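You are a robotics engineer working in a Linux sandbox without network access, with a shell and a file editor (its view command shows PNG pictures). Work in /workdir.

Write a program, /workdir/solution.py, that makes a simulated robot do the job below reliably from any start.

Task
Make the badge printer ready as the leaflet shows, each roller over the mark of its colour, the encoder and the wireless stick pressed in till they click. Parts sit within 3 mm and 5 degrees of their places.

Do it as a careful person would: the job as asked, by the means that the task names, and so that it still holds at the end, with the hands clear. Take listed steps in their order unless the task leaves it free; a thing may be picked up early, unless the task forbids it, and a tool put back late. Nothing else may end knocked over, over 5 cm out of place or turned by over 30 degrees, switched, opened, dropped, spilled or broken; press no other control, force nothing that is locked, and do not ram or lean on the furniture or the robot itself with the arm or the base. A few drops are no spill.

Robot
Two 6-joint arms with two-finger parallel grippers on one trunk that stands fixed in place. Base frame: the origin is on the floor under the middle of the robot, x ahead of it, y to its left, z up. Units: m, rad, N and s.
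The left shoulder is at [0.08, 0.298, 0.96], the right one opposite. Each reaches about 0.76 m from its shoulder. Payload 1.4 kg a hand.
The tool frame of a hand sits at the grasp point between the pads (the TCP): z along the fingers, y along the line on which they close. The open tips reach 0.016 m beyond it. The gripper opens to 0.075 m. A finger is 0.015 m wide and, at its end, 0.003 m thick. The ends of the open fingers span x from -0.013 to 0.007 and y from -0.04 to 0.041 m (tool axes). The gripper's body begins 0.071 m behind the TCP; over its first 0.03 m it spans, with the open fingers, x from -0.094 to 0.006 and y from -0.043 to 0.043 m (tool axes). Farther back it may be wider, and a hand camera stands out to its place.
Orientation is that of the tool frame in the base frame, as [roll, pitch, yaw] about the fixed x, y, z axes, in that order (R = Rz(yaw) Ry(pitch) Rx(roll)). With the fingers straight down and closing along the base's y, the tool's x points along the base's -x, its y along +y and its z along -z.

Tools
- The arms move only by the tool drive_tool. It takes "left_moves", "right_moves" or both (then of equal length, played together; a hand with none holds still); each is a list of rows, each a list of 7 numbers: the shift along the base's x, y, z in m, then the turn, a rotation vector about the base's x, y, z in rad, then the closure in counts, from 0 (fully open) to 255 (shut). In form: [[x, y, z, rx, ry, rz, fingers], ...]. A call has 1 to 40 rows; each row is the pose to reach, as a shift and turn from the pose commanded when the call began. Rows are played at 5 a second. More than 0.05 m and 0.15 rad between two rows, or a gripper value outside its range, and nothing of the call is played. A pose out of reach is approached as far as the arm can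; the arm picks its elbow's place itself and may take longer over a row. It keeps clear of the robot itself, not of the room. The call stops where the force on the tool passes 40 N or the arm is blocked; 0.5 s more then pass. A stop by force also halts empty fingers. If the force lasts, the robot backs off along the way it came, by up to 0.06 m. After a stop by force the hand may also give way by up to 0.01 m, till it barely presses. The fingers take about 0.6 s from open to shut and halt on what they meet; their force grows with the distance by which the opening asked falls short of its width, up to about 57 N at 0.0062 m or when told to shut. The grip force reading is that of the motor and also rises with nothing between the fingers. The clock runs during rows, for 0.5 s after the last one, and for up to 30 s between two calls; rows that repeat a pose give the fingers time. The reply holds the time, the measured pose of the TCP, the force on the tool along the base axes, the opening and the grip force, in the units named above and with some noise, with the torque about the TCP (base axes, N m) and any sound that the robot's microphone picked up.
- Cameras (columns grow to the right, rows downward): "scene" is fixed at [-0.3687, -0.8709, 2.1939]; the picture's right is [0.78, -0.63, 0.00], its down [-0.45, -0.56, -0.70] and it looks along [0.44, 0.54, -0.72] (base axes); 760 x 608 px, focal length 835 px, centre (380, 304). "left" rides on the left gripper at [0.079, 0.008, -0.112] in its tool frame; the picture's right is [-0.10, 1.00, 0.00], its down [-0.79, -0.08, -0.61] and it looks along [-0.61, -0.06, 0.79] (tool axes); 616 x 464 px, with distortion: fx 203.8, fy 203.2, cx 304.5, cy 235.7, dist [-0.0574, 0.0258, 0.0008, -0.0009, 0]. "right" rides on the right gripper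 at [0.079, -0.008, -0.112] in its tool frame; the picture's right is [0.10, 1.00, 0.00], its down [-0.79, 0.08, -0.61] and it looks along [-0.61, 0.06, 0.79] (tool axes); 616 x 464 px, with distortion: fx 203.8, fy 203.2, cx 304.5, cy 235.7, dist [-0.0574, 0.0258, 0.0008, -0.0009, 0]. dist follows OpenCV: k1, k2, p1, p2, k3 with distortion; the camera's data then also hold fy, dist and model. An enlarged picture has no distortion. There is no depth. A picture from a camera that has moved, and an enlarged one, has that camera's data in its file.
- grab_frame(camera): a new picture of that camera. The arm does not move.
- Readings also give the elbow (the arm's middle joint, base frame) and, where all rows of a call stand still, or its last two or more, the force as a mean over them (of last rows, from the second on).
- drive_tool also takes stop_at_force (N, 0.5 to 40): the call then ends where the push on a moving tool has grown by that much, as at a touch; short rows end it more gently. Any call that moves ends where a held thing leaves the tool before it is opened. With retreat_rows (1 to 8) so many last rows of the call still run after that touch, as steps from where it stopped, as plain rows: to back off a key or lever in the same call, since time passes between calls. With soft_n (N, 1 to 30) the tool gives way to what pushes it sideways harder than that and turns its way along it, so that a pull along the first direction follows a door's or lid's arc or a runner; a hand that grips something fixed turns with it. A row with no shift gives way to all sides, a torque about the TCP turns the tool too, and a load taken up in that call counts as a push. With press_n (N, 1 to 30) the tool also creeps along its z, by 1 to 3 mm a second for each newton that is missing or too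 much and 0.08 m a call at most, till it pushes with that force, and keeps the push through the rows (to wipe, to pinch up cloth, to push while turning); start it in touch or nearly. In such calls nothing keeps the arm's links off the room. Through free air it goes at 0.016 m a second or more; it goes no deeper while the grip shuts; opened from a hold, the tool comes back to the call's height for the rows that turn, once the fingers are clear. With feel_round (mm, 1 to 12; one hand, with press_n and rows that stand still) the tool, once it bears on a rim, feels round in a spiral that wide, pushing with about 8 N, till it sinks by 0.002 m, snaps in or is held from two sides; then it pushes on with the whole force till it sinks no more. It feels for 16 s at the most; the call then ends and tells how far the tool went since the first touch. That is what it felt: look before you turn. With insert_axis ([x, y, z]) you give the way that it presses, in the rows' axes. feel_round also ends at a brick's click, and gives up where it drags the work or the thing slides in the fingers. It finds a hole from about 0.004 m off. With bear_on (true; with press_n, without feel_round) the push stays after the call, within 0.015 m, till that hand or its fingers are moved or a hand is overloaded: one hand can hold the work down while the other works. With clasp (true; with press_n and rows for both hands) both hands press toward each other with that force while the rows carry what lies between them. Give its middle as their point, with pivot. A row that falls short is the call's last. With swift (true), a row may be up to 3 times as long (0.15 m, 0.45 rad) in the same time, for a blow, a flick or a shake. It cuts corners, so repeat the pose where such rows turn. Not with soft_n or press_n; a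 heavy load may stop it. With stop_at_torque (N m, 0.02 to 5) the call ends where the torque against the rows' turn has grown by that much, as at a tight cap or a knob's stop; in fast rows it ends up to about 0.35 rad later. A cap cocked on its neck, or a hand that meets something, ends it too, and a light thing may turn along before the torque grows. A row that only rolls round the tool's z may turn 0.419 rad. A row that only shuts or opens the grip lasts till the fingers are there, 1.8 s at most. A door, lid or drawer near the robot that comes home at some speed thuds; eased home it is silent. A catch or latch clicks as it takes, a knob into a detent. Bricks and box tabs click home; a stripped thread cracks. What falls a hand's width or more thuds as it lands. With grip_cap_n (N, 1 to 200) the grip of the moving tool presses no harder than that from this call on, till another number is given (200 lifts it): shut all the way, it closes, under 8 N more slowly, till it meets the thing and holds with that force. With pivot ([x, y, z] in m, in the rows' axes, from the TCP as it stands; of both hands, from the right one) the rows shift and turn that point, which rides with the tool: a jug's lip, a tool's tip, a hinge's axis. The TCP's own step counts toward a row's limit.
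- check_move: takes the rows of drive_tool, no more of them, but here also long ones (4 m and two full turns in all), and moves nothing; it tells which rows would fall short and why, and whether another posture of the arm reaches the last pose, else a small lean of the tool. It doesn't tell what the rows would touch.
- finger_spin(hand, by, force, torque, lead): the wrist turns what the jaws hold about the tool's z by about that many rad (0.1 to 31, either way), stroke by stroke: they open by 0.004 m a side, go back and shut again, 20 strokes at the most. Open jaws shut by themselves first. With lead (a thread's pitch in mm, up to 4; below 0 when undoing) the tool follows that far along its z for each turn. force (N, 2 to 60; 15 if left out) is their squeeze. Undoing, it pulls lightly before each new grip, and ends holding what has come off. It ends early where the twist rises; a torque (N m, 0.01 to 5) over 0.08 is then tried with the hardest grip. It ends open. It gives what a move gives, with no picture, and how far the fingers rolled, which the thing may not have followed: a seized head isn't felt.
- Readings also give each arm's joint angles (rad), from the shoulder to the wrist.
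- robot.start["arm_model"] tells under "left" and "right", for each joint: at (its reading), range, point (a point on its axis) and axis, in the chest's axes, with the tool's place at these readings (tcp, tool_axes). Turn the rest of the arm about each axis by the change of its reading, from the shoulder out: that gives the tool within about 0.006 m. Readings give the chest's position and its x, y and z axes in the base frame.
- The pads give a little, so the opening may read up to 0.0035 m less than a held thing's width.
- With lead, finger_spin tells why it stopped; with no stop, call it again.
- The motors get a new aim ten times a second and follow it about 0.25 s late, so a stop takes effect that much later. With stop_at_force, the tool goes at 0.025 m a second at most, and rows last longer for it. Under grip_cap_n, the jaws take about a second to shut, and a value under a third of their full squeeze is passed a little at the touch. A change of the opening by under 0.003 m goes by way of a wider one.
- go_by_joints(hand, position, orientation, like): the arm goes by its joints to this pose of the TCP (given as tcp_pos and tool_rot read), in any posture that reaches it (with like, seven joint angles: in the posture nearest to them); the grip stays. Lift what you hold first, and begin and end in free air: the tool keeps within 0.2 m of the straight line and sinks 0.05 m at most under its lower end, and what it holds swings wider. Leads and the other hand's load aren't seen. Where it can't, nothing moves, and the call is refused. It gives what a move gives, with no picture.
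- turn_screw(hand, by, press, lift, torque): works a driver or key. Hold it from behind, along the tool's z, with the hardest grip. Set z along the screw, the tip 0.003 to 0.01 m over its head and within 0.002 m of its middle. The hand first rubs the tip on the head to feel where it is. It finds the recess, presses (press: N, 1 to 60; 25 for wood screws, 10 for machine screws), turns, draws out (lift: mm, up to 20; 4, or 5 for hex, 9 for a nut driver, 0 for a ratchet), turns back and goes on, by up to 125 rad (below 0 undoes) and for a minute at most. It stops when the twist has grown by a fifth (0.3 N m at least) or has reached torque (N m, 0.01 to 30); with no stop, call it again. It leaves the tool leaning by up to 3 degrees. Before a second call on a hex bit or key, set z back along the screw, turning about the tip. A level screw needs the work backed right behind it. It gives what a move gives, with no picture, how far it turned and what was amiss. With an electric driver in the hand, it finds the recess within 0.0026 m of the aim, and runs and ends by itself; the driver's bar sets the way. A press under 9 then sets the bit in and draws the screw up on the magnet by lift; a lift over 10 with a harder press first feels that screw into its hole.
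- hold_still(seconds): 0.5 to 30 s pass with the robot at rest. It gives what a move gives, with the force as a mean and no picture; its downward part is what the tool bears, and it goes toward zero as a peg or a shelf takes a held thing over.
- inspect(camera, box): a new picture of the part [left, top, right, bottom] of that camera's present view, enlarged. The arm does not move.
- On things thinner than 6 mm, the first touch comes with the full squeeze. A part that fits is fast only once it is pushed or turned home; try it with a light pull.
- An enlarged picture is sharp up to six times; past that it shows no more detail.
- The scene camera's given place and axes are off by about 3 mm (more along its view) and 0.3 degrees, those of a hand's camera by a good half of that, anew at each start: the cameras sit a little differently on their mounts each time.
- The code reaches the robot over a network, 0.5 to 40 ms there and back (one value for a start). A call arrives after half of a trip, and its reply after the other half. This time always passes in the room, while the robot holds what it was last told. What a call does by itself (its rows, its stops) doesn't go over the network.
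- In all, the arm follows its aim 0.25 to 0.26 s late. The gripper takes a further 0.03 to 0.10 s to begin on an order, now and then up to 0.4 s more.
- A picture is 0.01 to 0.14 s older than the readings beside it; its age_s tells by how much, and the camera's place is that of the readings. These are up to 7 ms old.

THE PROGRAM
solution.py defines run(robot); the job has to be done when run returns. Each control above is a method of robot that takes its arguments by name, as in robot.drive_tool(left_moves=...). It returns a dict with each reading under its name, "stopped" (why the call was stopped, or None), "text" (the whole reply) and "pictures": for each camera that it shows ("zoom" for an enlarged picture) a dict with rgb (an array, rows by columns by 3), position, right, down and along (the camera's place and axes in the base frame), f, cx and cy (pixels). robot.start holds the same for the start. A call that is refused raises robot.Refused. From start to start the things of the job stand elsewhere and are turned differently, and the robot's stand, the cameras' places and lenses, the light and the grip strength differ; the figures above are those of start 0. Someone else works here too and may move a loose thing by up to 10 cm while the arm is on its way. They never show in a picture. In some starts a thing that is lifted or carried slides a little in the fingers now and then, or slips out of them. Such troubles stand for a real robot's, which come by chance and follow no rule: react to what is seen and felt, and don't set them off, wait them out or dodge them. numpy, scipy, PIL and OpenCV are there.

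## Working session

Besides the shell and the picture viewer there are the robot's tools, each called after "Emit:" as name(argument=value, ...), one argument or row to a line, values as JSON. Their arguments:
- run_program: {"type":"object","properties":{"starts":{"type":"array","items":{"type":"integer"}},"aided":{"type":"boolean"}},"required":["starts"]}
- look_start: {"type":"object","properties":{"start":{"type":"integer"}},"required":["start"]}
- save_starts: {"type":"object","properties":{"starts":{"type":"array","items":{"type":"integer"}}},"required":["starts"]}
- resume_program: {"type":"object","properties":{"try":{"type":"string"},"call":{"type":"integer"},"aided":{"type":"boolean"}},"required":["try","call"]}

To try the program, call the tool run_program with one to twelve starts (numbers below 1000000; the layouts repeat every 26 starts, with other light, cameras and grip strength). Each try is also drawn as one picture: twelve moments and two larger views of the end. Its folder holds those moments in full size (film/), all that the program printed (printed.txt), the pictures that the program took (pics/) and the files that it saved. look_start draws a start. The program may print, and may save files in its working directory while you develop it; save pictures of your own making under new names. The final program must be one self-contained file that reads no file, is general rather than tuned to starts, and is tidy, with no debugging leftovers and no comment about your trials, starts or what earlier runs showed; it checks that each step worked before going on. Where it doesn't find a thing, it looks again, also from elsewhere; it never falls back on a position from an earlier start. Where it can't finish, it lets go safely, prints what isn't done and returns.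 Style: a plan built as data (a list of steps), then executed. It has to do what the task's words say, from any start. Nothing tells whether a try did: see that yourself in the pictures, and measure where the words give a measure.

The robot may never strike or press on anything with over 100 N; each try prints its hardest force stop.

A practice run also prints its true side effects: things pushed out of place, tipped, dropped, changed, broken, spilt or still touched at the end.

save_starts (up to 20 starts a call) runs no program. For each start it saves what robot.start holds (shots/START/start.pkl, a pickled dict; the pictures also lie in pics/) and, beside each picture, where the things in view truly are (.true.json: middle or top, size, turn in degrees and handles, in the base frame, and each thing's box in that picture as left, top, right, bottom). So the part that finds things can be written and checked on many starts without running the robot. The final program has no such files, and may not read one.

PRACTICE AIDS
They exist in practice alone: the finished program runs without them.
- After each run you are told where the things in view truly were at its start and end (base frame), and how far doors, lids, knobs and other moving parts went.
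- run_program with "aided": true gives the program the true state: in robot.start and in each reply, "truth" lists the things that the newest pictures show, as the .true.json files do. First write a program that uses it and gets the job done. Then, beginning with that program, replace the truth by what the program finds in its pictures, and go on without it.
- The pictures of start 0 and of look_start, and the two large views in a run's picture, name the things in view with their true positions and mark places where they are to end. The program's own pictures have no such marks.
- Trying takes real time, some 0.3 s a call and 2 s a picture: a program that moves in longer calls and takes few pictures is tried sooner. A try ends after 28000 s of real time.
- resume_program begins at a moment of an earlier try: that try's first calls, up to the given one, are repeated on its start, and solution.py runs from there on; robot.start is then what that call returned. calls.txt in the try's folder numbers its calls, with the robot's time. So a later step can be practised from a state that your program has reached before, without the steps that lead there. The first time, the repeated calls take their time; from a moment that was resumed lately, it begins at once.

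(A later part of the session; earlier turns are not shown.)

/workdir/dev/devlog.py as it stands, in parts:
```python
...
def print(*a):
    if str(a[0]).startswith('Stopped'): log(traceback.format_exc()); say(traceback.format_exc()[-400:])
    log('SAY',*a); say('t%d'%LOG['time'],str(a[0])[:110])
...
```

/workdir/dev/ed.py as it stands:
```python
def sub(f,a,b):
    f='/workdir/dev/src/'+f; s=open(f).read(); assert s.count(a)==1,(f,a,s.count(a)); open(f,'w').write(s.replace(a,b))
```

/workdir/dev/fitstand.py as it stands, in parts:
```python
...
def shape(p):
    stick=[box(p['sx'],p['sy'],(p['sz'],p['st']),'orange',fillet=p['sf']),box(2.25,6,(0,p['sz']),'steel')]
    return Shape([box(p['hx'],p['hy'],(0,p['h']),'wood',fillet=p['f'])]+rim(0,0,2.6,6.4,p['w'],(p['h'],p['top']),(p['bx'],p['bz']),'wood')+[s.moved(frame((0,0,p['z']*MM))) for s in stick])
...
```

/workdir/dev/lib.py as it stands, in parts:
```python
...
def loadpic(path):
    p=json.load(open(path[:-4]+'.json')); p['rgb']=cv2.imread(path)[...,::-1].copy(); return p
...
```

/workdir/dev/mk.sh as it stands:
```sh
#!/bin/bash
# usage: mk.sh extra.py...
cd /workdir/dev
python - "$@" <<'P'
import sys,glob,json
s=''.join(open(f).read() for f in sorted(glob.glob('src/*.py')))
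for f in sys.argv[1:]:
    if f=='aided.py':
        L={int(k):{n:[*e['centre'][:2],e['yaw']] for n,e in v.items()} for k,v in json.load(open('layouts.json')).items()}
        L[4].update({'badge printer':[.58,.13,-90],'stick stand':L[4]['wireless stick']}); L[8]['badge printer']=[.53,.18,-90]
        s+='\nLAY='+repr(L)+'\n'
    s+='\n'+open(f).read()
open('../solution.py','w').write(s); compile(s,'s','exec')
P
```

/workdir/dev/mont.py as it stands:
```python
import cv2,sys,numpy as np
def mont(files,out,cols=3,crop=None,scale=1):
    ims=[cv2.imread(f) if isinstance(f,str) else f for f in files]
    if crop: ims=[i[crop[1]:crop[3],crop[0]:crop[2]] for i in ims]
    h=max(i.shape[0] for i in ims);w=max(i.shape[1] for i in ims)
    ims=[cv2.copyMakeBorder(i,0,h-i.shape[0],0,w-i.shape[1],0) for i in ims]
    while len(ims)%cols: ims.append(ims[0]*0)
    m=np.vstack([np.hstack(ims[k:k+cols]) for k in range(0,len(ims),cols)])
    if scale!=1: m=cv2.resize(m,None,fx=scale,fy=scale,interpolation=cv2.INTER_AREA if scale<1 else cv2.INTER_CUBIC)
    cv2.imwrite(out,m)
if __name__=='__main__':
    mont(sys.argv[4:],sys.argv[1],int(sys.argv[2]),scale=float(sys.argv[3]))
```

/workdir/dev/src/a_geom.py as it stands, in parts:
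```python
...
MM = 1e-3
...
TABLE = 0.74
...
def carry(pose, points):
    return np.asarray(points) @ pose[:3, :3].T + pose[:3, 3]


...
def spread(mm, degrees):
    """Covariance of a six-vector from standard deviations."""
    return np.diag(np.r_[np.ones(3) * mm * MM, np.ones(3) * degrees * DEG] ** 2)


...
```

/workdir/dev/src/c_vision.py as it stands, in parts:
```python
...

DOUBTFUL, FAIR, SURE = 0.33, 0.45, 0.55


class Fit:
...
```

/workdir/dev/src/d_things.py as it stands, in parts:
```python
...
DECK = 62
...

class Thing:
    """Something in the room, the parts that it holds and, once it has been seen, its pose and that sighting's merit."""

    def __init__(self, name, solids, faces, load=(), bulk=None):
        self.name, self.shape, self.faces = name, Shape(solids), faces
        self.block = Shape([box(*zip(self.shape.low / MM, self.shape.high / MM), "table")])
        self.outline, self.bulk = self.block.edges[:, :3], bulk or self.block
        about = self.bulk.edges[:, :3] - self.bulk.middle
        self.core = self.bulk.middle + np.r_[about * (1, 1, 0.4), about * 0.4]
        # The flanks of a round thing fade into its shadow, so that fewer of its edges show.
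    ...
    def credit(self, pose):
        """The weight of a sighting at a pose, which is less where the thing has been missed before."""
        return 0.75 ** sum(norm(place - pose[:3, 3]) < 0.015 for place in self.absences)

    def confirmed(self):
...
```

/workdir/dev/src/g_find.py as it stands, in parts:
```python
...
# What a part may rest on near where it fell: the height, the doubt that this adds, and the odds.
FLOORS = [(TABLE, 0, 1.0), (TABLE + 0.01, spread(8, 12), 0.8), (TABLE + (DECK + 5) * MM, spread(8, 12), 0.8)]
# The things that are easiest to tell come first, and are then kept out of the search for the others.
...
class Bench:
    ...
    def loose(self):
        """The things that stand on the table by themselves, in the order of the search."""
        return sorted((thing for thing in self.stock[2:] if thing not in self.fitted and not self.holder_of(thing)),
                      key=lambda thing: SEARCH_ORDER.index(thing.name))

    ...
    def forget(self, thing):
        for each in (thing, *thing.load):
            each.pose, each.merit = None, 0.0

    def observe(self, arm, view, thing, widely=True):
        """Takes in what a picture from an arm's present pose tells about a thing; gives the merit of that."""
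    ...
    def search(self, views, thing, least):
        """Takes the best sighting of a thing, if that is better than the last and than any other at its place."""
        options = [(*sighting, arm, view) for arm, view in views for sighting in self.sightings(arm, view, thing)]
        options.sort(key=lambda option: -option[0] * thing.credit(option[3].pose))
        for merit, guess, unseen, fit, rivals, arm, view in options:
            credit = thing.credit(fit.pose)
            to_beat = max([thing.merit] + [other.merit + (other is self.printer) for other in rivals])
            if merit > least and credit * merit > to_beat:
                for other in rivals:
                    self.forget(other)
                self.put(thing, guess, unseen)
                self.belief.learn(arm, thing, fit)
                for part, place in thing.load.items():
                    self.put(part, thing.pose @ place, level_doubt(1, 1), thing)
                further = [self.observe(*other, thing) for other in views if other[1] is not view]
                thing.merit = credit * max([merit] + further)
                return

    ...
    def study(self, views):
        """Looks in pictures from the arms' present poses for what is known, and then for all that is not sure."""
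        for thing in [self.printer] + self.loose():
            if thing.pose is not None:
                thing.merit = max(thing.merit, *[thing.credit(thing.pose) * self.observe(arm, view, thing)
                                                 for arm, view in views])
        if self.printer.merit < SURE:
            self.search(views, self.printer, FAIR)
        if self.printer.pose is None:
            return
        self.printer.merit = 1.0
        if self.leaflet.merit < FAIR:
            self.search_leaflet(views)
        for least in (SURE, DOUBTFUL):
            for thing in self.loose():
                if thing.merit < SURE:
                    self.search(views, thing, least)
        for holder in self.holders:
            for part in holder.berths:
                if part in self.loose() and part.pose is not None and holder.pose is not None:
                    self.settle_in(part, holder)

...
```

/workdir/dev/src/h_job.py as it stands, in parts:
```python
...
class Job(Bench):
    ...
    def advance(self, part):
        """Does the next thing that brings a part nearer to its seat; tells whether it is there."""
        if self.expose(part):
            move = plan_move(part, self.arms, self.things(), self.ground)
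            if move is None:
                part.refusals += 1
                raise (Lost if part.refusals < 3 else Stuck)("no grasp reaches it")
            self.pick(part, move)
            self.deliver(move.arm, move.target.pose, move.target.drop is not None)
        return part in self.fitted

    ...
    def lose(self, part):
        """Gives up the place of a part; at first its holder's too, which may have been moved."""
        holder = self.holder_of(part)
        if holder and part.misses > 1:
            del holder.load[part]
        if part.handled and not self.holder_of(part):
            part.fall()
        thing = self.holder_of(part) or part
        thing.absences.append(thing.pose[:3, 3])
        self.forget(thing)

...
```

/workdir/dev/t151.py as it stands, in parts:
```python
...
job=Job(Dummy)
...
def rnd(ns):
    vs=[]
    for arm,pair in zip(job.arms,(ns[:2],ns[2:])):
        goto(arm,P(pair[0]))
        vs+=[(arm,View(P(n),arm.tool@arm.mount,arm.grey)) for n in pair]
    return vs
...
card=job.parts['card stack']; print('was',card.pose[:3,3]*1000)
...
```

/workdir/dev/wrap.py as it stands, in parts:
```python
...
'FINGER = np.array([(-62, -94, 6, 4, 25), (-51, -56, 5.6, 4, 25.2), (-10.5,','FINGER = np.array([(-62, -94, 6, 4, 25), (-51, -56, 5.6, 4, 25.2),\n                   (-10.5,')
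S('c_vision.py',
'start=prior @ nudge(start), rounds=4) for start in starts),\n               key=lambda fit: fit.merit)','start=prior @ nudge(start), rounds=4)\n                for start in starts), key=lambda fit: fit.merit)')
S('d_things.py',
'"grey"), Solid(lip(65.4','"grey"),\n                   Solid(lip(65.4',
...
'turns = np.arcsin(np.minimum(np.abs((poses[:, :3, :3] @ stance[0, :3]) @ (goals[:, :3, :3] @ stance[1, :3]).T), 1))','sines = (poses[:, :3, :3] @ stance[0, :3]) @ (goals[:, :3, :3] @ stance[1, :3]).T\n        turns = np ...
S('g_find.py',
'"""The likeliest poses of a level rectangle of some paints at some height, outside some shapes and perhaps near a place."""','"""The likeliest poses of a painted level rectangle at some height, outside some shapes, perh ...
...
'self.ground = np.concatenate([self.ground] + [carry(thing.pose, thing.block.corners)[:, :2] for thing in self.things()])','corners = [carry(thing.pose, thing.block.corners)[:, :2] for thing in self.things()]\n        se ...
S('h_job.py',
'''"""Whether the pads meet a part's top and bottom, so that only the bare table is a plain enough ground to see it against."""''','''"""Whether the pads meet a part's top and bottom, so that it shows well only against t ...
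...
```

```bash
cd /workdir/dev; cp -r src src_bak16; python - <<'P'
from lib import *
D='/workdir/runs/057_start151/pics/'
for f in sorted(glob.glob(D+'*_zoom.png')):
    n=int(f[-12:-9])
    if n>=215:
        p=loadpic(f); print(n,np.round(np.array(p['position'])*1000),round(p['f']))
P
head -20 lib.py; nproc
```

```text
218 [ 486. -268.  954.] 689
220 [ 488. -268.  916.] 614
225 [ 488. -268.  932.] 499
236 [ 362.  426. 1097.] 403
237 [ 362.  426. 1097.] 404
238 [ 358. -157. 1097.] 403
239 [ 358. -157. 1097.] 404
243 [ 256.  426. 1106.] 403
244 [ 256.  426. 1106.] 404
245 [ 255. -154. 1114.] 403
246 [ 255. -154. 1114.] 404
251 [ 578. -263. 1019.] 776
252 [ 578. -263. 1019.] 303
256 [ 363.  428. 1095.] 403
257 [ 363.  428. 1095.] 404
258 [ 358. -155. 1100.] 403
259 [ 358. -155. 1100.] 404
263 [ 257.  429. 1106.] 403
264 [ 257.  429. 1106.] 404
265 [ 253. -154. 1112.] 403
266 [ 253. -154. 1112.] 404
270 [ 361.  427. 1095.] 403
271 [ 361.  427. 1095.] 404
272 [ 356. -153. 1096.] 403
273 [ 356. -153. 1096.] 404
276 [ 256.  429. 1106.] 403
277 [ 256.  429. 1106.] 404
278 [ 254. -154. 1112.] 403
279 [ 254. -154. 1112.] 404
283 [ 362.  428. 1095.] 403
284 [ 362.  428. 1095.] 404
285 [ 361. -158. 1092.] 403
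286 [ 361. -158. 1092.] 404
289 [ 255.  428. 1106.] 403
290 [ 255.  428. 1107.] 404
291 [ 255. -154. 1111.] 403
292 [ 255. -154. 1111.] 404
import glob,json,pickle,os,sys,time
_d=os.path.dirname(os.path.abspath(__file__))
for _f in sorted(glob.glob(_d+'/src/*.py')): exec(compile(open(_f).read(),_f,'exec'))
from mont import mont
np.set_printoptions(precision=2,suppress=True,linewidth=170)
def loadpic(path):
    p=json.load(open(path[:-4]+'.json')); p['rgb']=cv2.imread(path)[...,::-1].copy(); return p
def draw(view,items,others=(),k=1,gain=1.0,col=None):
    im=np.clip(view.rgb[...,::-1]*gain,0,255).astype(np.uint8)
    im=cv2.resize(im,None,fx=k,fy=k,interpolation=cv2.INTER_CUBIC)
    for i,(sh,T) in enumerate(items):
        s=Strokes(view,sh,T,[x for j,x in enumerate(items) if j!=i]+list(others))
        for a,t,l in zip(s.at,s.tangent,s.length):
            p=((a-t*l*.25+.5)*k-.5)*16;q=((a+t*l*.25+.5)*k-.5)*16
            cv2.line(im,tuple(int(x) for x in p),tuple(int(x) for x in q),col or [(0,255,0),(255,0,255),(0,255,255),(255,255,0)][i%4],1,cv2.LINE_AA,4)
    return im
def restore(job,s):
    by={m.name:m for m in job.stock+job.arms}
    job.belief.covariance,job.belief.slots,job.ground=s['cov'],{by[n]:v for n,v in s['slots'].items()},s['ground']
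    for n,d in s['things'].items():
2
```

```bash
cd /workdir/dev; python - <<'P'
from ed import sub
sub('d_things.py','''        return 0.75 ** sum(norm(place - pose[:3, 3]) < 0.015 for place in self.absences)
''','''        return 0.75 ** sum(norm(place - carry(pose, self.shape.middle)) < 0.015 for place in self.absences)

    def footing(self):
        """The odds of the thing's pose, which are less where it has fallen and does not seem to lie on the table."""
        raised = self.fell_at is not None and carry(self.pose, self.shape.corners)[:, 2].min() > TABLE + 0.012
        return PROPPED if raised else 1.0
''')
sub('h_job.py','thing.absences.append(thing.pose[:3, 3])','thing.absences.append(carry(thing.pose, thing.shape.middle))')
sub('h_job.py','part.refusals < 3','part.refusals < 5')
sub('g_find.py','''[(TABLE, 0, 1.0), (TABLE + 0.01, spread(8, 12), 0.8), (TABLE + (DECK + 5) * MM, spread(8, 12), 0.8)]''','''[(TABLE, 0, 1.0), (TABLE + 0.01, spread(8, 12), PROPPED), (TABLE + (DECK + 5) * MM, spread(8, 12), PROPPED)]''')
sub('g_find.py','''further = [self.observe(*other, thing) for other in views if other[1] is not view]''','''further = [thing.footing() * self.observe(*other, thing) for other in views if other[1] is not view]''')
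sub('g_find.py','''                thing.merit = max(thing.merit, *[thing.credit(thing.pose) * self.observe(arm, view, thing)
                                                 for arm, view in views])
''','''                weight = thing.credit(thing.pose) * thing.footing()
                thing.merit = max(thing.merit, *[weight * self.observe(arm, view, thing) for arm, view in views])
''')
sub('c_vision.py','DOUBTFUL, FAIR, SURE = 0.33, 0.45, 0.55\n','DOUBTFUL, FAIR, SURE = 0.33, 0.45, 0.55\nPROPPED = 0.8\n')
P
sed -n 148,156p src/c_vision.py
sed -n '/^if __name__/q;p' t151.py > t151b.py
cat >> t151b.py <<'P'
S=[[236,243],[256,263],[270,276],[283,289]]
for s in [S[int(a)] for a in sys.argv[1:]]:
    job.forget(card)
    for t in job.loose(): t.merit=min(t.merit,FAIR)
    for r in s:
        print(r); job.study(rnd(list(range(r,r+4)))); print('  ->',round(card.merit,2),card.pose is not None and carry(card.pose,card.shape.middle)*1000,flush=True)
P
(time python t151b.py 0 1 > o1.txt 2>&1 & python t151b.py 2 3 > o2.txt 2>&1; wait); cat o1.txt o2.txt
```

```text
        best = np.argsort(-strength, 1)[:, :keep]
        return np.take_along_axis(np.where(peak, place, 0), best, 1), np.take_along_axis(strength, best, 1)


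DOUBTFUL, FAIR, SURE = 0.33, 0.45, 0.55
PROPPED = 0.8


class Fit:
was [ 486.49 -282.32  739.97]
236
    right m0.41 q0.65 n16 [ 583. -161.  763.] up [-0.4  0.1  0.9] ['printer']
    right m0.38 q0.57 n23 [ 575. -159.  783.] up [-1.   0.1 -0.2] ['printer']
    right m0.41 q0.61 n23 [ 574. -158.  784.] up [-1.  -0.1  0.2] ['printer']
    right m0.37 q0.71 n6 [ 588. -157.  771.] up [-1.   0.1 -0.1] ['printer']
    right m0.35 q0.59 n11 [ 590. -157.  773.] up [-1.  -0.1 -0.1] ['printer']
    right m0.35 q0.56 n26 [ 557. -157.  812.] up [-0.3  0.1  1. ] []
    right m0.38 q0.61 n24 [ 557. -158.  812.] up [ 0.3 -0.1  1. ] []
    right m0.34 q0.45 n13 [ 574. -173.  783.] up [-0.  1. -0.] ['printer']
    right m0.40 q0.61 n23 [ 574. -158.  784.] up [-1.   0.1 -0.2] ['printer']
    right m0.41 q0.62 n24 [ 574. -158.  784.] up [-1.  -0.1  0.2] ['printer']
    right m0.39 q0.74 n7 [ 587. -157.  771.] up [-1.   0.1 -0.1] ['printer']
    right m0.30 q0.54 n10 [ 590. -156.  773.] up [-1.  -0.1 -0.1] ['printer']
    right m0.35 q0.58 n25 [ 557. -158.  813.] up [-0.3  0.1  1. ] []
    right m0.39 q0.64 n24 [ 557. -158.  812.] up [ 0.3 -0.1  1. ] []
    right m0.31 q0.48 n12 [ 593. -145.  850.] up [-0.1  1.  -0. ] []
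    right m0.41 q0.65 n16 [ 583. -161.  763.] up [-0.4  0.1  0.9] ['printer']
    right m0.38 q0.57 n23 [ 575. -159.  783.] up [-1.   0.1 -0.2] ['printer']
    right m0.41 q0.61 n23 [ 574. -158.  784.] up [-1.  -0.1  0.2] ['printer']
    right m0.37 q0.71 n6 [ 588. -157.  771.] up [-1.   0.1 -0.1] ['printer']
    right m0.35 q0.59 n11 [ 590. -157.  773.] up [-1.  -0.1 -0.1] ['printer']
    right m0.35 q0.56 n26 [ 557. -157.  812.] up [-0.3  0.1  1. ] []
    right m0.38 q0.61 n24 [ 557. -158.  812.] up [ 0.3 -0.1  1. ] []
    right m0.34 q0.45 n13 [ 574. -173.  783.] up [-0.  1. -0.] ['printer']
    right m0.40 q0.61 n23 [ 574. -158.  784.] up [-1.   0.1 -0.2] ['printer']
    right m0.41 q0.62 n24 [ 574. -158.  784.] up [-1.  -0.1  0.2] ['printer']
    right m0.39 q0.74 n7 [ 587. -157.  771.] up [-1.   0.1 -0.1] ['printer']
    right m0.30 q0.54 n10 [ 590. -156.  773.] up [-1.  -0.1 -0.1] ['printer']
    right m0.35 q0.58 n25 [ 557. -158.  813.] up [-0.3  0.1  1. ] []
    right m0.39 q0.64 n24 [ 557. -158.  812.] up [ 0.3 -0.1  1. ] []
    right m0.31 q0.48 n12 [ 593. -145.  850.] up [-0.1  1.  -0. ] []
  -> 0.43 [ 557.74 -157.72  811.16]
243
    left m0.47 q0.70 n11 [ 575. -160.  767.] up [-1.  0.  0.] ['printer']
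    left m0.46 q0.70 n11 [ 575. -160.  767.] up [-1. -0. -0.] ['printer']
    left m0.32 q0.58 n9 [ 573. -143.  784.] up [-1.  -0.   0.2] ['printer']
    right m0.66 q0.76 n19 [ 518. -264.  766.] up [-1.  0.  0.] []
    right m0.66 q0.76 n19 [ 518. -264.  766.] up [-1. -0. -0.] []
    right m0.66 q0.76 n19 [ 518. -264.  766.] up [-1.  0.  0.] []
    right m0.66 q0.76 n19 [ 518. -264.  766.] up [-1. -0. -0.] []
    right m0.32 q0.54 n8 [ 573. -165.  761.] up [-0.1 -0.1  1. ] ['printer']
    right m0.32 q0.54 n8 [ 573. -165.  761.] up [0.1 0.1 1. ] ['printer']
    right m0.34 q0.57 n9 [ 538. -170.  815.] up [-0.   0.2  1. ] []
    right m0.34 q0.56 n9 [ 538. -170.  815.] up [ 0.  -0.2  1. ] []
    right m0.40 q0.69 n10 [ 552. -168.  797.] up [0.  0.9 0.3] []
    right m0.34 q0.56 n9 [ 536. -170.  816.] up [-0.   0.2  1. ] []
    right m0.35 q0.57 n9 [ 536. -170.  816.] up [ 0.  -0.2  1. ] []
  -> 0.66 [ 517.76 -263.91  766.99]
256
    right m0.40 q0.58 n18 [ 545. -157.  782.] up [-0.9 -0.1  0.4] []
    right m0.37 q0.59 n16 [ 583. -159.  775.] up [-1.   0.1 -0.2] ['printer']
    right m0.37 q0.59 n16 [ 582. -159.  776.] up [-1.  -0.1  0.2] ['printer']
    right m0.30 q0.54 n10 [ 592. -158.  772.] up [-1.  -0.1 -0.2] ['printer']
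    right m0.36 q0.57 n26 [ 559. -158.  811.] up [-0.3  0.1  1. ] []
    right m0.36 q0.57 n26 [ 558. -158.  812.] up [ 0.3 -0.1  1. ] []
    right m0.34 q0.53 n13 [ 592. -146.  852.] up [ 0.1  1.  -0. ] []
    right m0.32 q0.77 n6 [ 695. -104.  783.] up [0. 1. 0.] ['printer']
    right m0.38 q0.58 n21 [ 576. -160.  783.] up [-1.   0.1 -0.2] ['printer']
    right m0.38 q0.58 n22 [ 576. -160.  783.] up [-1.  -0.1  0.2] ['printer']
    right m0.40 q0.58 n18 [ 545. -157.  782.] up [-0.9 -0.1  0.4] []
    right m0.37 q0.59 n16 [ 583. -159.  775.] up [-1.   0.1 -0.2] ['printer']
    right m0.37 q0.59 n16 [ 582. -159.  776.] up [-1.  -0.1  0.2] ['printer']
    right m0.30 q0.54 n10 [ 592. -158.  772.] up [-1.  -0.1 -0.2] ['printer']
    right m0.36 q0.57 n26 [ 559. -158.  811.] up [-0.3  0.1  1. ] []
    right m0.36 q0.57 n26 [ 558. -158.  812.] up [ 0.3 -0.1  1. ] []
    right m0.34 q0.53 n13 [ 592. -146.  852.] up [ 0.1  1.  -0. ] []
    right m0.32 q0.77 n6 [ 695. -104.  783.] up [0. 1. 0.] ['printer']
    right m0.38 q0.58 n21 [ 576. -160.  783.] up [-1.   0.1 -0.2] ['printer']
    right m0.38 q0.58 n22 [ 576. -160.  783.] up [-1.  -0.1  0.2] ['printer']
  -> 0.5 [ 545.35 -157.79  781.59]
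263
    left m0.44 q0.67 n10 [ 575. -161.  767.] up [-1.  0.  0.] ['printer']
    left m0.44 q0.67 n10 [ 575. -161.  767.] up [-1. -0. -0.] ['printer']
    left m0.30 q0.50 n12 [ 568. -136.  788.] up [-1.   0.1 -0.2] ['printer']
    left m0.33 q0.65 n7 [ 586. -159.  775.] up [-1.   0.  -0.1] ['printer']
    left m0.31 q0.63 n7 [ 586. -158.  776.] up [-1.  -0.   0.1] ['printer']
    right m0.69 q0.79 n20 [ 516. -264.  766.] up [-1.  0.  0.] []
    right m0.69 q0.79 n20 [ 516. -264.  766.] up [-1. -0. -0.] []
    right m0.69 q0.79 n20 [ 516. -264.  766.] up [-1.  0.  0.] []
    right m0.69 q0.79 n20 [ 516. -264.  766.] up [-1. -0. -0.] []
    right m0.35 q0.58 n10 [ 537. -170.  818.] up [-0.  0.  1.] []
    right m0.35 q0.58 n10 [ 537. -170.  818.] up [ 0. -0.  1.] []
    right m0.34 q0.55 n9 [ 537. -170.  818.] up [-0.  0.  1.] []
    right m0.34 q0.55 n9 [ 537. -170.  818.] up [ 0. -0.  1.] []
  -> 0.69 [ 515.86 -264.15  766.98]
was [ 486.49 -282.32  739.97]
270
    right m0.35 q0.70 n10 [ 514. -260.  767.] up [-1.  0.  0.] []
    right m0.36 q0.71 n10 [ 514. -260.  767.] up [-1. -0. -0.] []
    right m0.39 q0.59 n22 [ 574. -159.  784.] up [-1.   0.1 -0.2] ['printer']
    right m0.36 q0.57 n15 [ 581. -156.  776.] up [-1.  -0.1  0.2] ['printer']
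    right m0.43 q0.80 n8 [ 587. -157.  771.] up [-1.   0.1 -0.1] ['printer']
    right m0.31 q0.54 n10 [ 589. -156.  774.] up [-1.  -0.1 -0.1] ['printer']
    right m0.32 q0.52 n26 [ 554. -154.  813.] up [0.3 0.2 0.9] []
    right m0.33 q0.55 n25 [ 555. -157.  814.] up [ 0.3 -0.1  1. ] []
    right m0.31 q0.46 n15 [ 589. -144.  853.] up [-0.  1. -0.] []
    right m0.31 q0.48 n11 [ 588. -144.  854.] up [0. 1. 0.] []
    right m0.34 q0.59 n11 [ 588. -165.  756.] up [-0.2 -0.2  1. ] ['printer']
    right m0.37 q0.63 n17 [ 553. -166.  800.] up [-0.   1.   0.3] []
    right m0.32 q0.56 n15 [ 556. -165.  794.] up [-0.   1.  -0.3] ['printer']
    right m0.41 q0.62 n25 [ 572. -154.  786.] up [-1.   0.1 -0.2] ['printer']
    right m0.40 q0.60 n23 [ 574. -159.  783.] up [-1.  -0.1  0.2] ['printer']
    right m0.40 q0.78 n6 [ 587. -157.  771.] up [-1.   0.1 -0.1] ['printer']
    right m0.40 q0.72 n9 [ 586. -157.  772.] up [-1.  -0.1  0.1] ['printer']
    right m0.33 q0.59 n25 [ 553. -157.  814.] up [0.3 0.4 0.9] []
    right m0.31 q0.56 n20 [ 556. -161.  813.] up [ 0.3 -0.2  0.9] []
    right m0.35 q0.70 n10 [ 514. -260.  767.] up [-1.  0.  0.] []
    right m0.36 q0.71 n10 [ 514. -260.  767.] up [-1. -0. -0.] []
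    right m0.39 q0.59 n22 [ 574. -159.  784.] up [-1.   0.1 -0.2] ['printer']
    right m0.36 q0.57 n15 [ 581. -156.  776.] up [-1.  -0.1  0.2] ['printer']
    right m0.43 q0.80 n8 [ 587. -157.  771.] up [-1.   0.1 -0.1] ['printer']
    right m0.31 q0.54 n10 [ 589. -156.  774.] up [-1.  -0.1 -0.1] ['printer']
    right m0.32 q0.52 n26 [ 554. -154.  813.] up [0.3 0.2 0.9] []
    right m0.33 q0.55 n25 [ 555. -157.  814.] up [ 0.3 -0.1  1. ] []
    right m0.31 q0.46 n15 [ 589. -144.  853.] up [-0.  1. -0.] []
    right m0.31 q0.48 n11 [ 588. -144.  854.] up [0. 1. 0.] []
    right m0.34 q0.59 n11 [ 588. -165.  756.] up [-0.2 -0.2  1. ] ['printer']
    right m0.37 q0.63 n17 [ 553. -166.  800.] up [-0.   1.   0.3] []
    right m0.32 q0.56 n15 [ 556. -165.  794.] up [-0.   1.  -0.3] ['printer']
    right m0.41 q0.62 n25 [ 572. -154.  786.] up [-1.   0.1 -0.2] ['printer']
    right m0.40 q0.60 n23 [ 574. -159.  783.] up [-1.  -0.1  0.2] ['printer']
    right m0.40 q0.78 n6 [ 587. -157.  771.] up [-1.   0.1 -0.1] ['printer']
    right m0.40 q0.72 n9 [ 586. -157.  772.] up [-1.  -0.1  0.1] ['printer']
    right m0.33 q0.59 n25 [ 553. -157.  814.] up [0.3 0.4 0.9] []
    right m0.31 q0.56 n20 [ 556. -161.  813.] up [ 0.3 -0.2  0.9] []
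  -> 0.4 [ 552.58 -165.49  800.24]
276
    left m0.47 q0.70 n11 [ 574. -159.  767.] up [-1.  0.  0.] ['printer']
    left m0.47 q0.70 n11 [ 574. -159.  767.] up [-1. -0. -0.] ['printer']
    right m0.69 q0.79 n20 [ 514. -256.  767.] up [-1.  0.  0.] []
    right m0.69 q0.79 n20 [ 514. -256.  767.] up [-1. -0. -0.] []
    right m0.69 q0.79 n20 [ 514. -256.  767.] up [-1.  0.  0.] []
    right m0.69 q0.79 n20 [ 514. -256.  767.] up [-1. -0. -0.] []
  -> 0.69 [ 514.27 -255.71  766.99]
283
    right m0.37 q0.59 n16 [ 579. -155.  779.] up [-1.   0.2 -0.2] ['printer']
    right m0.38 q0.60 n17 [ 581. -157.  776.] up [-1.  -0.1  0.2] ['printer']
    right m0.31 q0.55 n10 [ 589. -156.  773.] up [-1.  -0.1 -0.1] ['printer']
    right m0.33 q0.54 n24 [ 558. -157.  810.] up [-0.3  0.1  1. ] []
    right m0.34 q0.56 n22 [ 558. -161.  811.] up [ 0.3 -0.1  1. ] []
    right m0.30 q0.48 n12 [ 592. -145.  850.] up [-0.1  1.   0. ] []
    right m0.30 q0.47 n11 [ 591. -145.  851.] up [ 0.1  1.  -0. ] []
    right m0.39 q0.60 n19 [ 578. -154.  780.] up [-1.   0.1 -0.2] ['printer']
    right m0.37 q0.58 n16 [ 580. -157.  777.] up [-1.  -0.1  0.2] ['printer']
    right m0.36 q0.70 n6 [ 588. -157.  771.] up [-1.   0.1 -0.1] ['printer']
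    right m0.31 q0.54 n11 [ 590. -157.  773.] up [-1.  -0.1 -0.1] ['printer']
    right m0.33 q0.57 n21 [ 552. -158.  821.] up [-0.4  0.1  0.9] []
    right m0.34 q0.57 n21 [ 552. -158.  821.] up [ 0.4 -0.1  0.9] []
    right m0.37 q0.59 n16 [ 579. -155.  779.] up [-1.   0.2 -0.2] ['printer']
    right m0.38 q0.60 n17 [ 581. -157.  776.] up [-1.  -0.1  0.2] ['printer']
    right m0.31 q0.55 n10 [ 589. -156.  773.] up [-1.  -0.1 -0.1] ['printer']
    right m0.33 q0.54 n24 [ 558. -157.  810.] up [-0.3  0.1  1. ] []
    right m0.34 q0.56 n22 [ 558. -161.  811.] up [ 0.3 -0.1  1. ] []
    right m0.30 q0.48 n12 [ 592. -145.  850.] up [-0.1  1.   0. ] []
    right m0.30 q0.47 n11 [ 591. -145.  851.] up [ 0.1  1.  -0. ] []
    right m0.39 q0.60 n19 [ 578. -154.  780.] up [-1.   0.1 -0.2] ['printer']
    right m0.37 q0.58 n16 [ 580. -157.  777.] up [-1.  -0.1  0.2] ['printer']
    right m0.36 q0.70 n6 [ 588. -157.  771.] up [-1.   0.1 -0.1] ['printer']
    right m0.31 q0.54 n11 [ 590. -157.  773.] up [-1.  -0.1 -0.1] ['printer']
    right m0.33 q0.57 n21 [ 552. -158.  821.] up [-0.4  0.1  0.9] []
    right m0.34 q0.57 n21 [ 552. -158.  821.] up [ 0.4 -0.1  0.9] []
  -> 0.45 [ 557.75 -161.29  810.46]
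289
    left m0.43 q0.66 n10 [ 574. -160.  767.] up [-1.  0.  0.] ['printer']
    left m0.44 q0.67 n10 [ 574. -159.  767.] up [-1. -0. -0.] ['printer']
    left m0.32 q0.61 n7 [ 577. -149.  781.] up [-1.   0.1 -0.1] ['printer']
    right m0.68 q0.78 n20 [ 516. -262.  766.] up [-1.  0.  0.] []
    right m0.68 q0.78 n20 [ 516. -262.  766.] up [-1. -0. -0.] []
    right m0.68 q0.78 n20 [ 516. -262.  766.] up [-1.  0.  0.] []
    right m0.68 q0.78 n20 [ 516. -262.  766.] up [-1. -0. -0.] []
    right m0.39 q0.64 n10 [ 551. -171.  795.] up [-0.1  0.9  0.3] ['printer']
  -> 0.68 [ 515.54 -261.54  766.99]
real	1m11.444s
user	1m1.788s
sys	0m2.732s
```

```bash
cd /workdir/dev; python - <<'P'
from ed import sub
sub('c_vision.py','DOUBTFUL, FAIR, SURE = 0.33, 0.45, 0.55\nPROPPED = 0.8\n','DOUBTFUL, FAIR, SURE = 0.33, 0.45, 0.55\n')
sub('d_things.py','''class Thing:
''','''# The odds that a fallen part rests on something else, against its lying on the table.
PROPPED = 0.8


class Thing:
''')
P
sed -n 78,92p src/d_things.py; ./mk.sh; cd ..; awk 'length>120' solution.py; python -m pyflakes solution.py 2>&1 | head; diff solution.py dev/final_v2.py
```

```text
def flank(shape, paints, stance):
    """The face that the pieces of some paints turn upward in some stance."""
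    corners = carry(stance, np.concatenate([s.corners for s in shape.solids if PAINT_NAMES[s.paint] in paints]))
    low, high = corners.min(0), corners.max(0)
    return np.r_[(low + high)[:2] / 2, high[2]], (high - low)[:2] / 2, paints, stance


# The odds that a fallen part rests on something else, against its lying on the table.
PROPPED = 0.8


class Thing:
    """Something in the room, the parts that it holds and, once it has been seen, its pose and that sighting's merit."""

python3.13: No module named pyflakes
695,698d694
< # The odds that a fallen part rests on something else, against its lying on the table.
< PROPPED = 0.8
< 
< 
722,727c718
<         return 0.75 ** sum(norm(place - carry(pose, self.shape.middle)) < 0.015 for place in self.absences)
< 
<     def footing(self):
<         """The odds of the thing's pose, which are less where it has fallen and does not seem to lie on the table."""
<         raised = self.fell_at is not None and carry(self.pose, self.shape.corners)[:, 2].min() > TABLE + 0.012
<         return PROPPED if raised else 1.0
---
>         return 0.75 ** sum(norm(place - pose[:3, 3]) < 0.015 for place in self.absences)
1727c1718
< FLOORS = [(TABLE, 0, 1.0), (TABLE + 0.01, spread(8, 12), PROPPED), (TABLE + (DECK + 5) * MM, spread(8, 12), PROPPED)]
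---
> FLOORS = [(TABLE, 0, 1.0), (TABLE + 0.01, spread(8, 12), 0.8), (TABLE + (DECK + 5) * MM, spread(8, 12), 0.8)]
1857c1848
<                 further = [thing.footing() * self.observe(*other, thing) for other in views if other[1] is not view]
---
>                 further = [self.observe(*other, thing) for other in views if other[1] is not view]
1879,1880c1870,1871
<                 weight = thing.credit(thing.pose) * thing.footing()
<                 thing.merit = max(thing.merit, *[weight * self.observe(arm, view, thing) for arm, view in views])
---
>                 thing.merit = max(thing.merit, *[thing.credit(thing.pose) * self.observe(arm, view, thing)
>                                                  for arm, view in views])
2283c2274
<                 raise (Lost if part.refusals < 5 else Stuck)("no grasp reaches it")
---
>                 raise (Lost if part.refusals < 3 else Stuck)("no grasp reaches it")
2328c2319
<         thing.absences.append(carry(thing.pose, thing.shape.middle))
---
>         thing.absences.append(thing.pose[:3, 3])
```

Emit:
run_program(
  starts=[151],
)

```text
start 151: the program ran to its end; ended at 1407 s after 718 calls; force stops 0; side effects: none; picture: runs/058_start151/film.png
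truly, at the start (base frame, m): feed roller middle [0.498, 0.133, 0.757], turned -97.0 degrees; cleaning roller middle [0.504, 0.18, 0.757], turned -97.0 degrees; ribbon cassette middle [0.552, 0.349, 0.754], turned -110.0 degrees; printer hood middle [0.75, 0.368, 0.78], turned 98.0 degrees; card hopper middle [0.619, -0.377, 0.766], turned -77.0 degrees; blank card stack middle [0.484, -0.288, 0.75], turned 118.0 degrees; card weight middle [0.408, -0.117, 0.75], turned 96.0 degrees; hopper lid middle [0.489, -0.414, 0.751], turned -180.0 degrees; card catcher middle [0.728, -0.323, 0.754], turned -7.0 degrees; card encoder middle [0.401, 0.08, 0.75], turned 73.0 degrees; wireless stick middle [0.478, -0.009, 0.769], turned -102.0 degrees; roller rest middle [0.501, 0.156, 0.752], turned -97.0 degrees
truly, at the end (base frame, m): feed roller middle [0.63, 0.006, 0.815], turned -90.0 degrees; cleaning roller middle [0.631, -0.046, 0.815], turned -90.0 degrees; ribbon cassette middle [0.63, -0.02, 0.843], turned -90.0 degrees; printer hood middle [0.63, -0.02, 0.842], turned 90.0 degrees; card hopper middle [0.63, -0.151, 0.828], turned -90.0 degrees; blank card stack middle [0.63, -0.15, 0.816], turned 89.0 degrees; card weight middle [0.629, -0.151, 0.836], turned 90.0 degrees; hopper lid middle [0.63, -0.15, 0.859], turned -90.0 degrees; card catcher middle [0.631, 0.11, 0.816], turned -90.0 degrees; card encoder middle [0.63, -0.02, 0.812], turned 90.0 degrees; wireless stick middle [0.581, 0.11, 0.821], turned -91.0 degrees
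ribbon cassette: it does not go in
The printer is ready.
```

```bash
ls -la --time-style=full-iso /workdir/runs/058_start151 | head -20; ls -la --time-style=full-iso /workdir/runs/058_start151/pics | sed -n '4p;$p'; for d in /workdir/runs/05[4-7]_start1{30,40,62,38}*; do ls -ld --time-style=full-iso $d 2>/dev/null; done; ls -ld --time-style=full-iso /workdir/runs/05[3-8]_* | awk '{print $7,$9}'
```

```text
total 1308
drwxr-xr-x   4 agent agent    4096 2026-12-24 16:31:26.965923956 +0000 .
drwxr-xr-x 195 agent agent    4096 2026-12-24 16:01:10.617857570 +0000 ..
-rw-r--r--   1 agent agent   15938 1970-01-01 00:00:00.000000000 +0000 calls.txt
drwxr-xr-x   2 agent agent    4096 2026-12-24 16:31:26.681923945 +0000 film
-rw-r--r--   1 agent agent 1160077 1970-01-01 00:00:00.000000000 +0000 film.png
drwxr-xr-x   2 agent agent   20480 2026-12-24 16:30:48.437859303 +0000 pics
-rw-r--r--   1 agent agent      57 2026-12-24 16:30:48.969922567 +0000 printed.txt
-rw-r--r--   1 agent agent  122268 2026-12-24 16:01:10.622054789 +0000 solution.py
-rw-r--r-- 1 agent agent    277 1970-01-01 00:00:00.000000000 +0000 000_left.json
-rw-r--r-- 1 agent agent 334076 1970-01-01 00:00:00.000000000 +0000 771_zoom.png
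drwxr-xr-x 4 agent agent 4096 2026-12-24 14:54:05.777710465 +0000 /workdir/runs/055_start130
drwxr-xr-x 4 agent agent 4096 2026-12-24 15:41:21.081814093 +0000 /workdir/runs/057_start140
drwxr-xr-x 4 agent agent 4096 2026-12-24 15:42:26.325816478 +0000 /workdir/runs/057_start162
14:03:39.581599860 /workdir/runs/053_start112
14:27:13.133651524 /workdir/runs/054_start113
14:28:47.329654967 /workdir/runs/054_start114
14:31:17.413660452 /workdir/runs/054_start116
14:26:08.645649167 /workdir/runs/054_start117
14:22:26.997641066 /workdir/runs/054_start118
14:29:54.257657413 /workdir/runs/054_start119
14:29:12.657655893 /workdir/runs/054_start120
14:20:26.325636656 /workdir/runs/054_start121
14:23:57.233644364 /workdir/runs/054_start122
14:30:36.889658971 /workdir/runs/054_start123
14:25:50.205648493 /workdir/runs/054_start124
14:32:14.741662548 /workdir/runs/054_start127
14:58:33.417720247 /workdir/runs/055_start125
14:57:24.393717724 /workdir/runs/055_start126
14:57:59.365719002 /workdir/runs/055_start128
14:52:26.053706820 /workdir/runs/055_start129
14:54:05.777710465 /workdir/runs/055_start130
14:56:14.569715172 /workdir/runs/055_start131
14:56:28.705715689 /workdir/runs/055_start132
14:57:04.837717009 /workdir/runs/055_start133
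14:57:40.749718322 /workdir/runs/055_start134
14:55:24.445713340 /workdir/runs/055_start135
14:55:24.509713343 /workdir/runs/055_start136
14:57:45.661718502 /workdir/runs/055_start189
15:16:12.401758952 /workdir/runs/056_start136
15:41:21.081814093 /workdir/runs/057_start140
15:41:16.257813917 /workdir/runs/057_start142
15:41:03.669813457 /workdir/runs/057_start143
15:41:53.481815277 /workdir/runs/057_start144
15:42:51.173817386 /workdir/runs/057_start145
15:44:21.841820700 /workdir/runs/057_start146
15:39:53.685810899 /workdir/runs/057_start147
15:45:40.369823570 /workdir/runs/057_start148
15:53:53.201841582 /workdir/runs/057_start149
15:42:50.757817371 /workdir/runs/057_start150
15:47:25.629827417 /workdir/runs/057_start151
15:42:26.325816478 /workdir/runs/057_start162
16:31:26.965923956 /workdir/runs/058_start151
```

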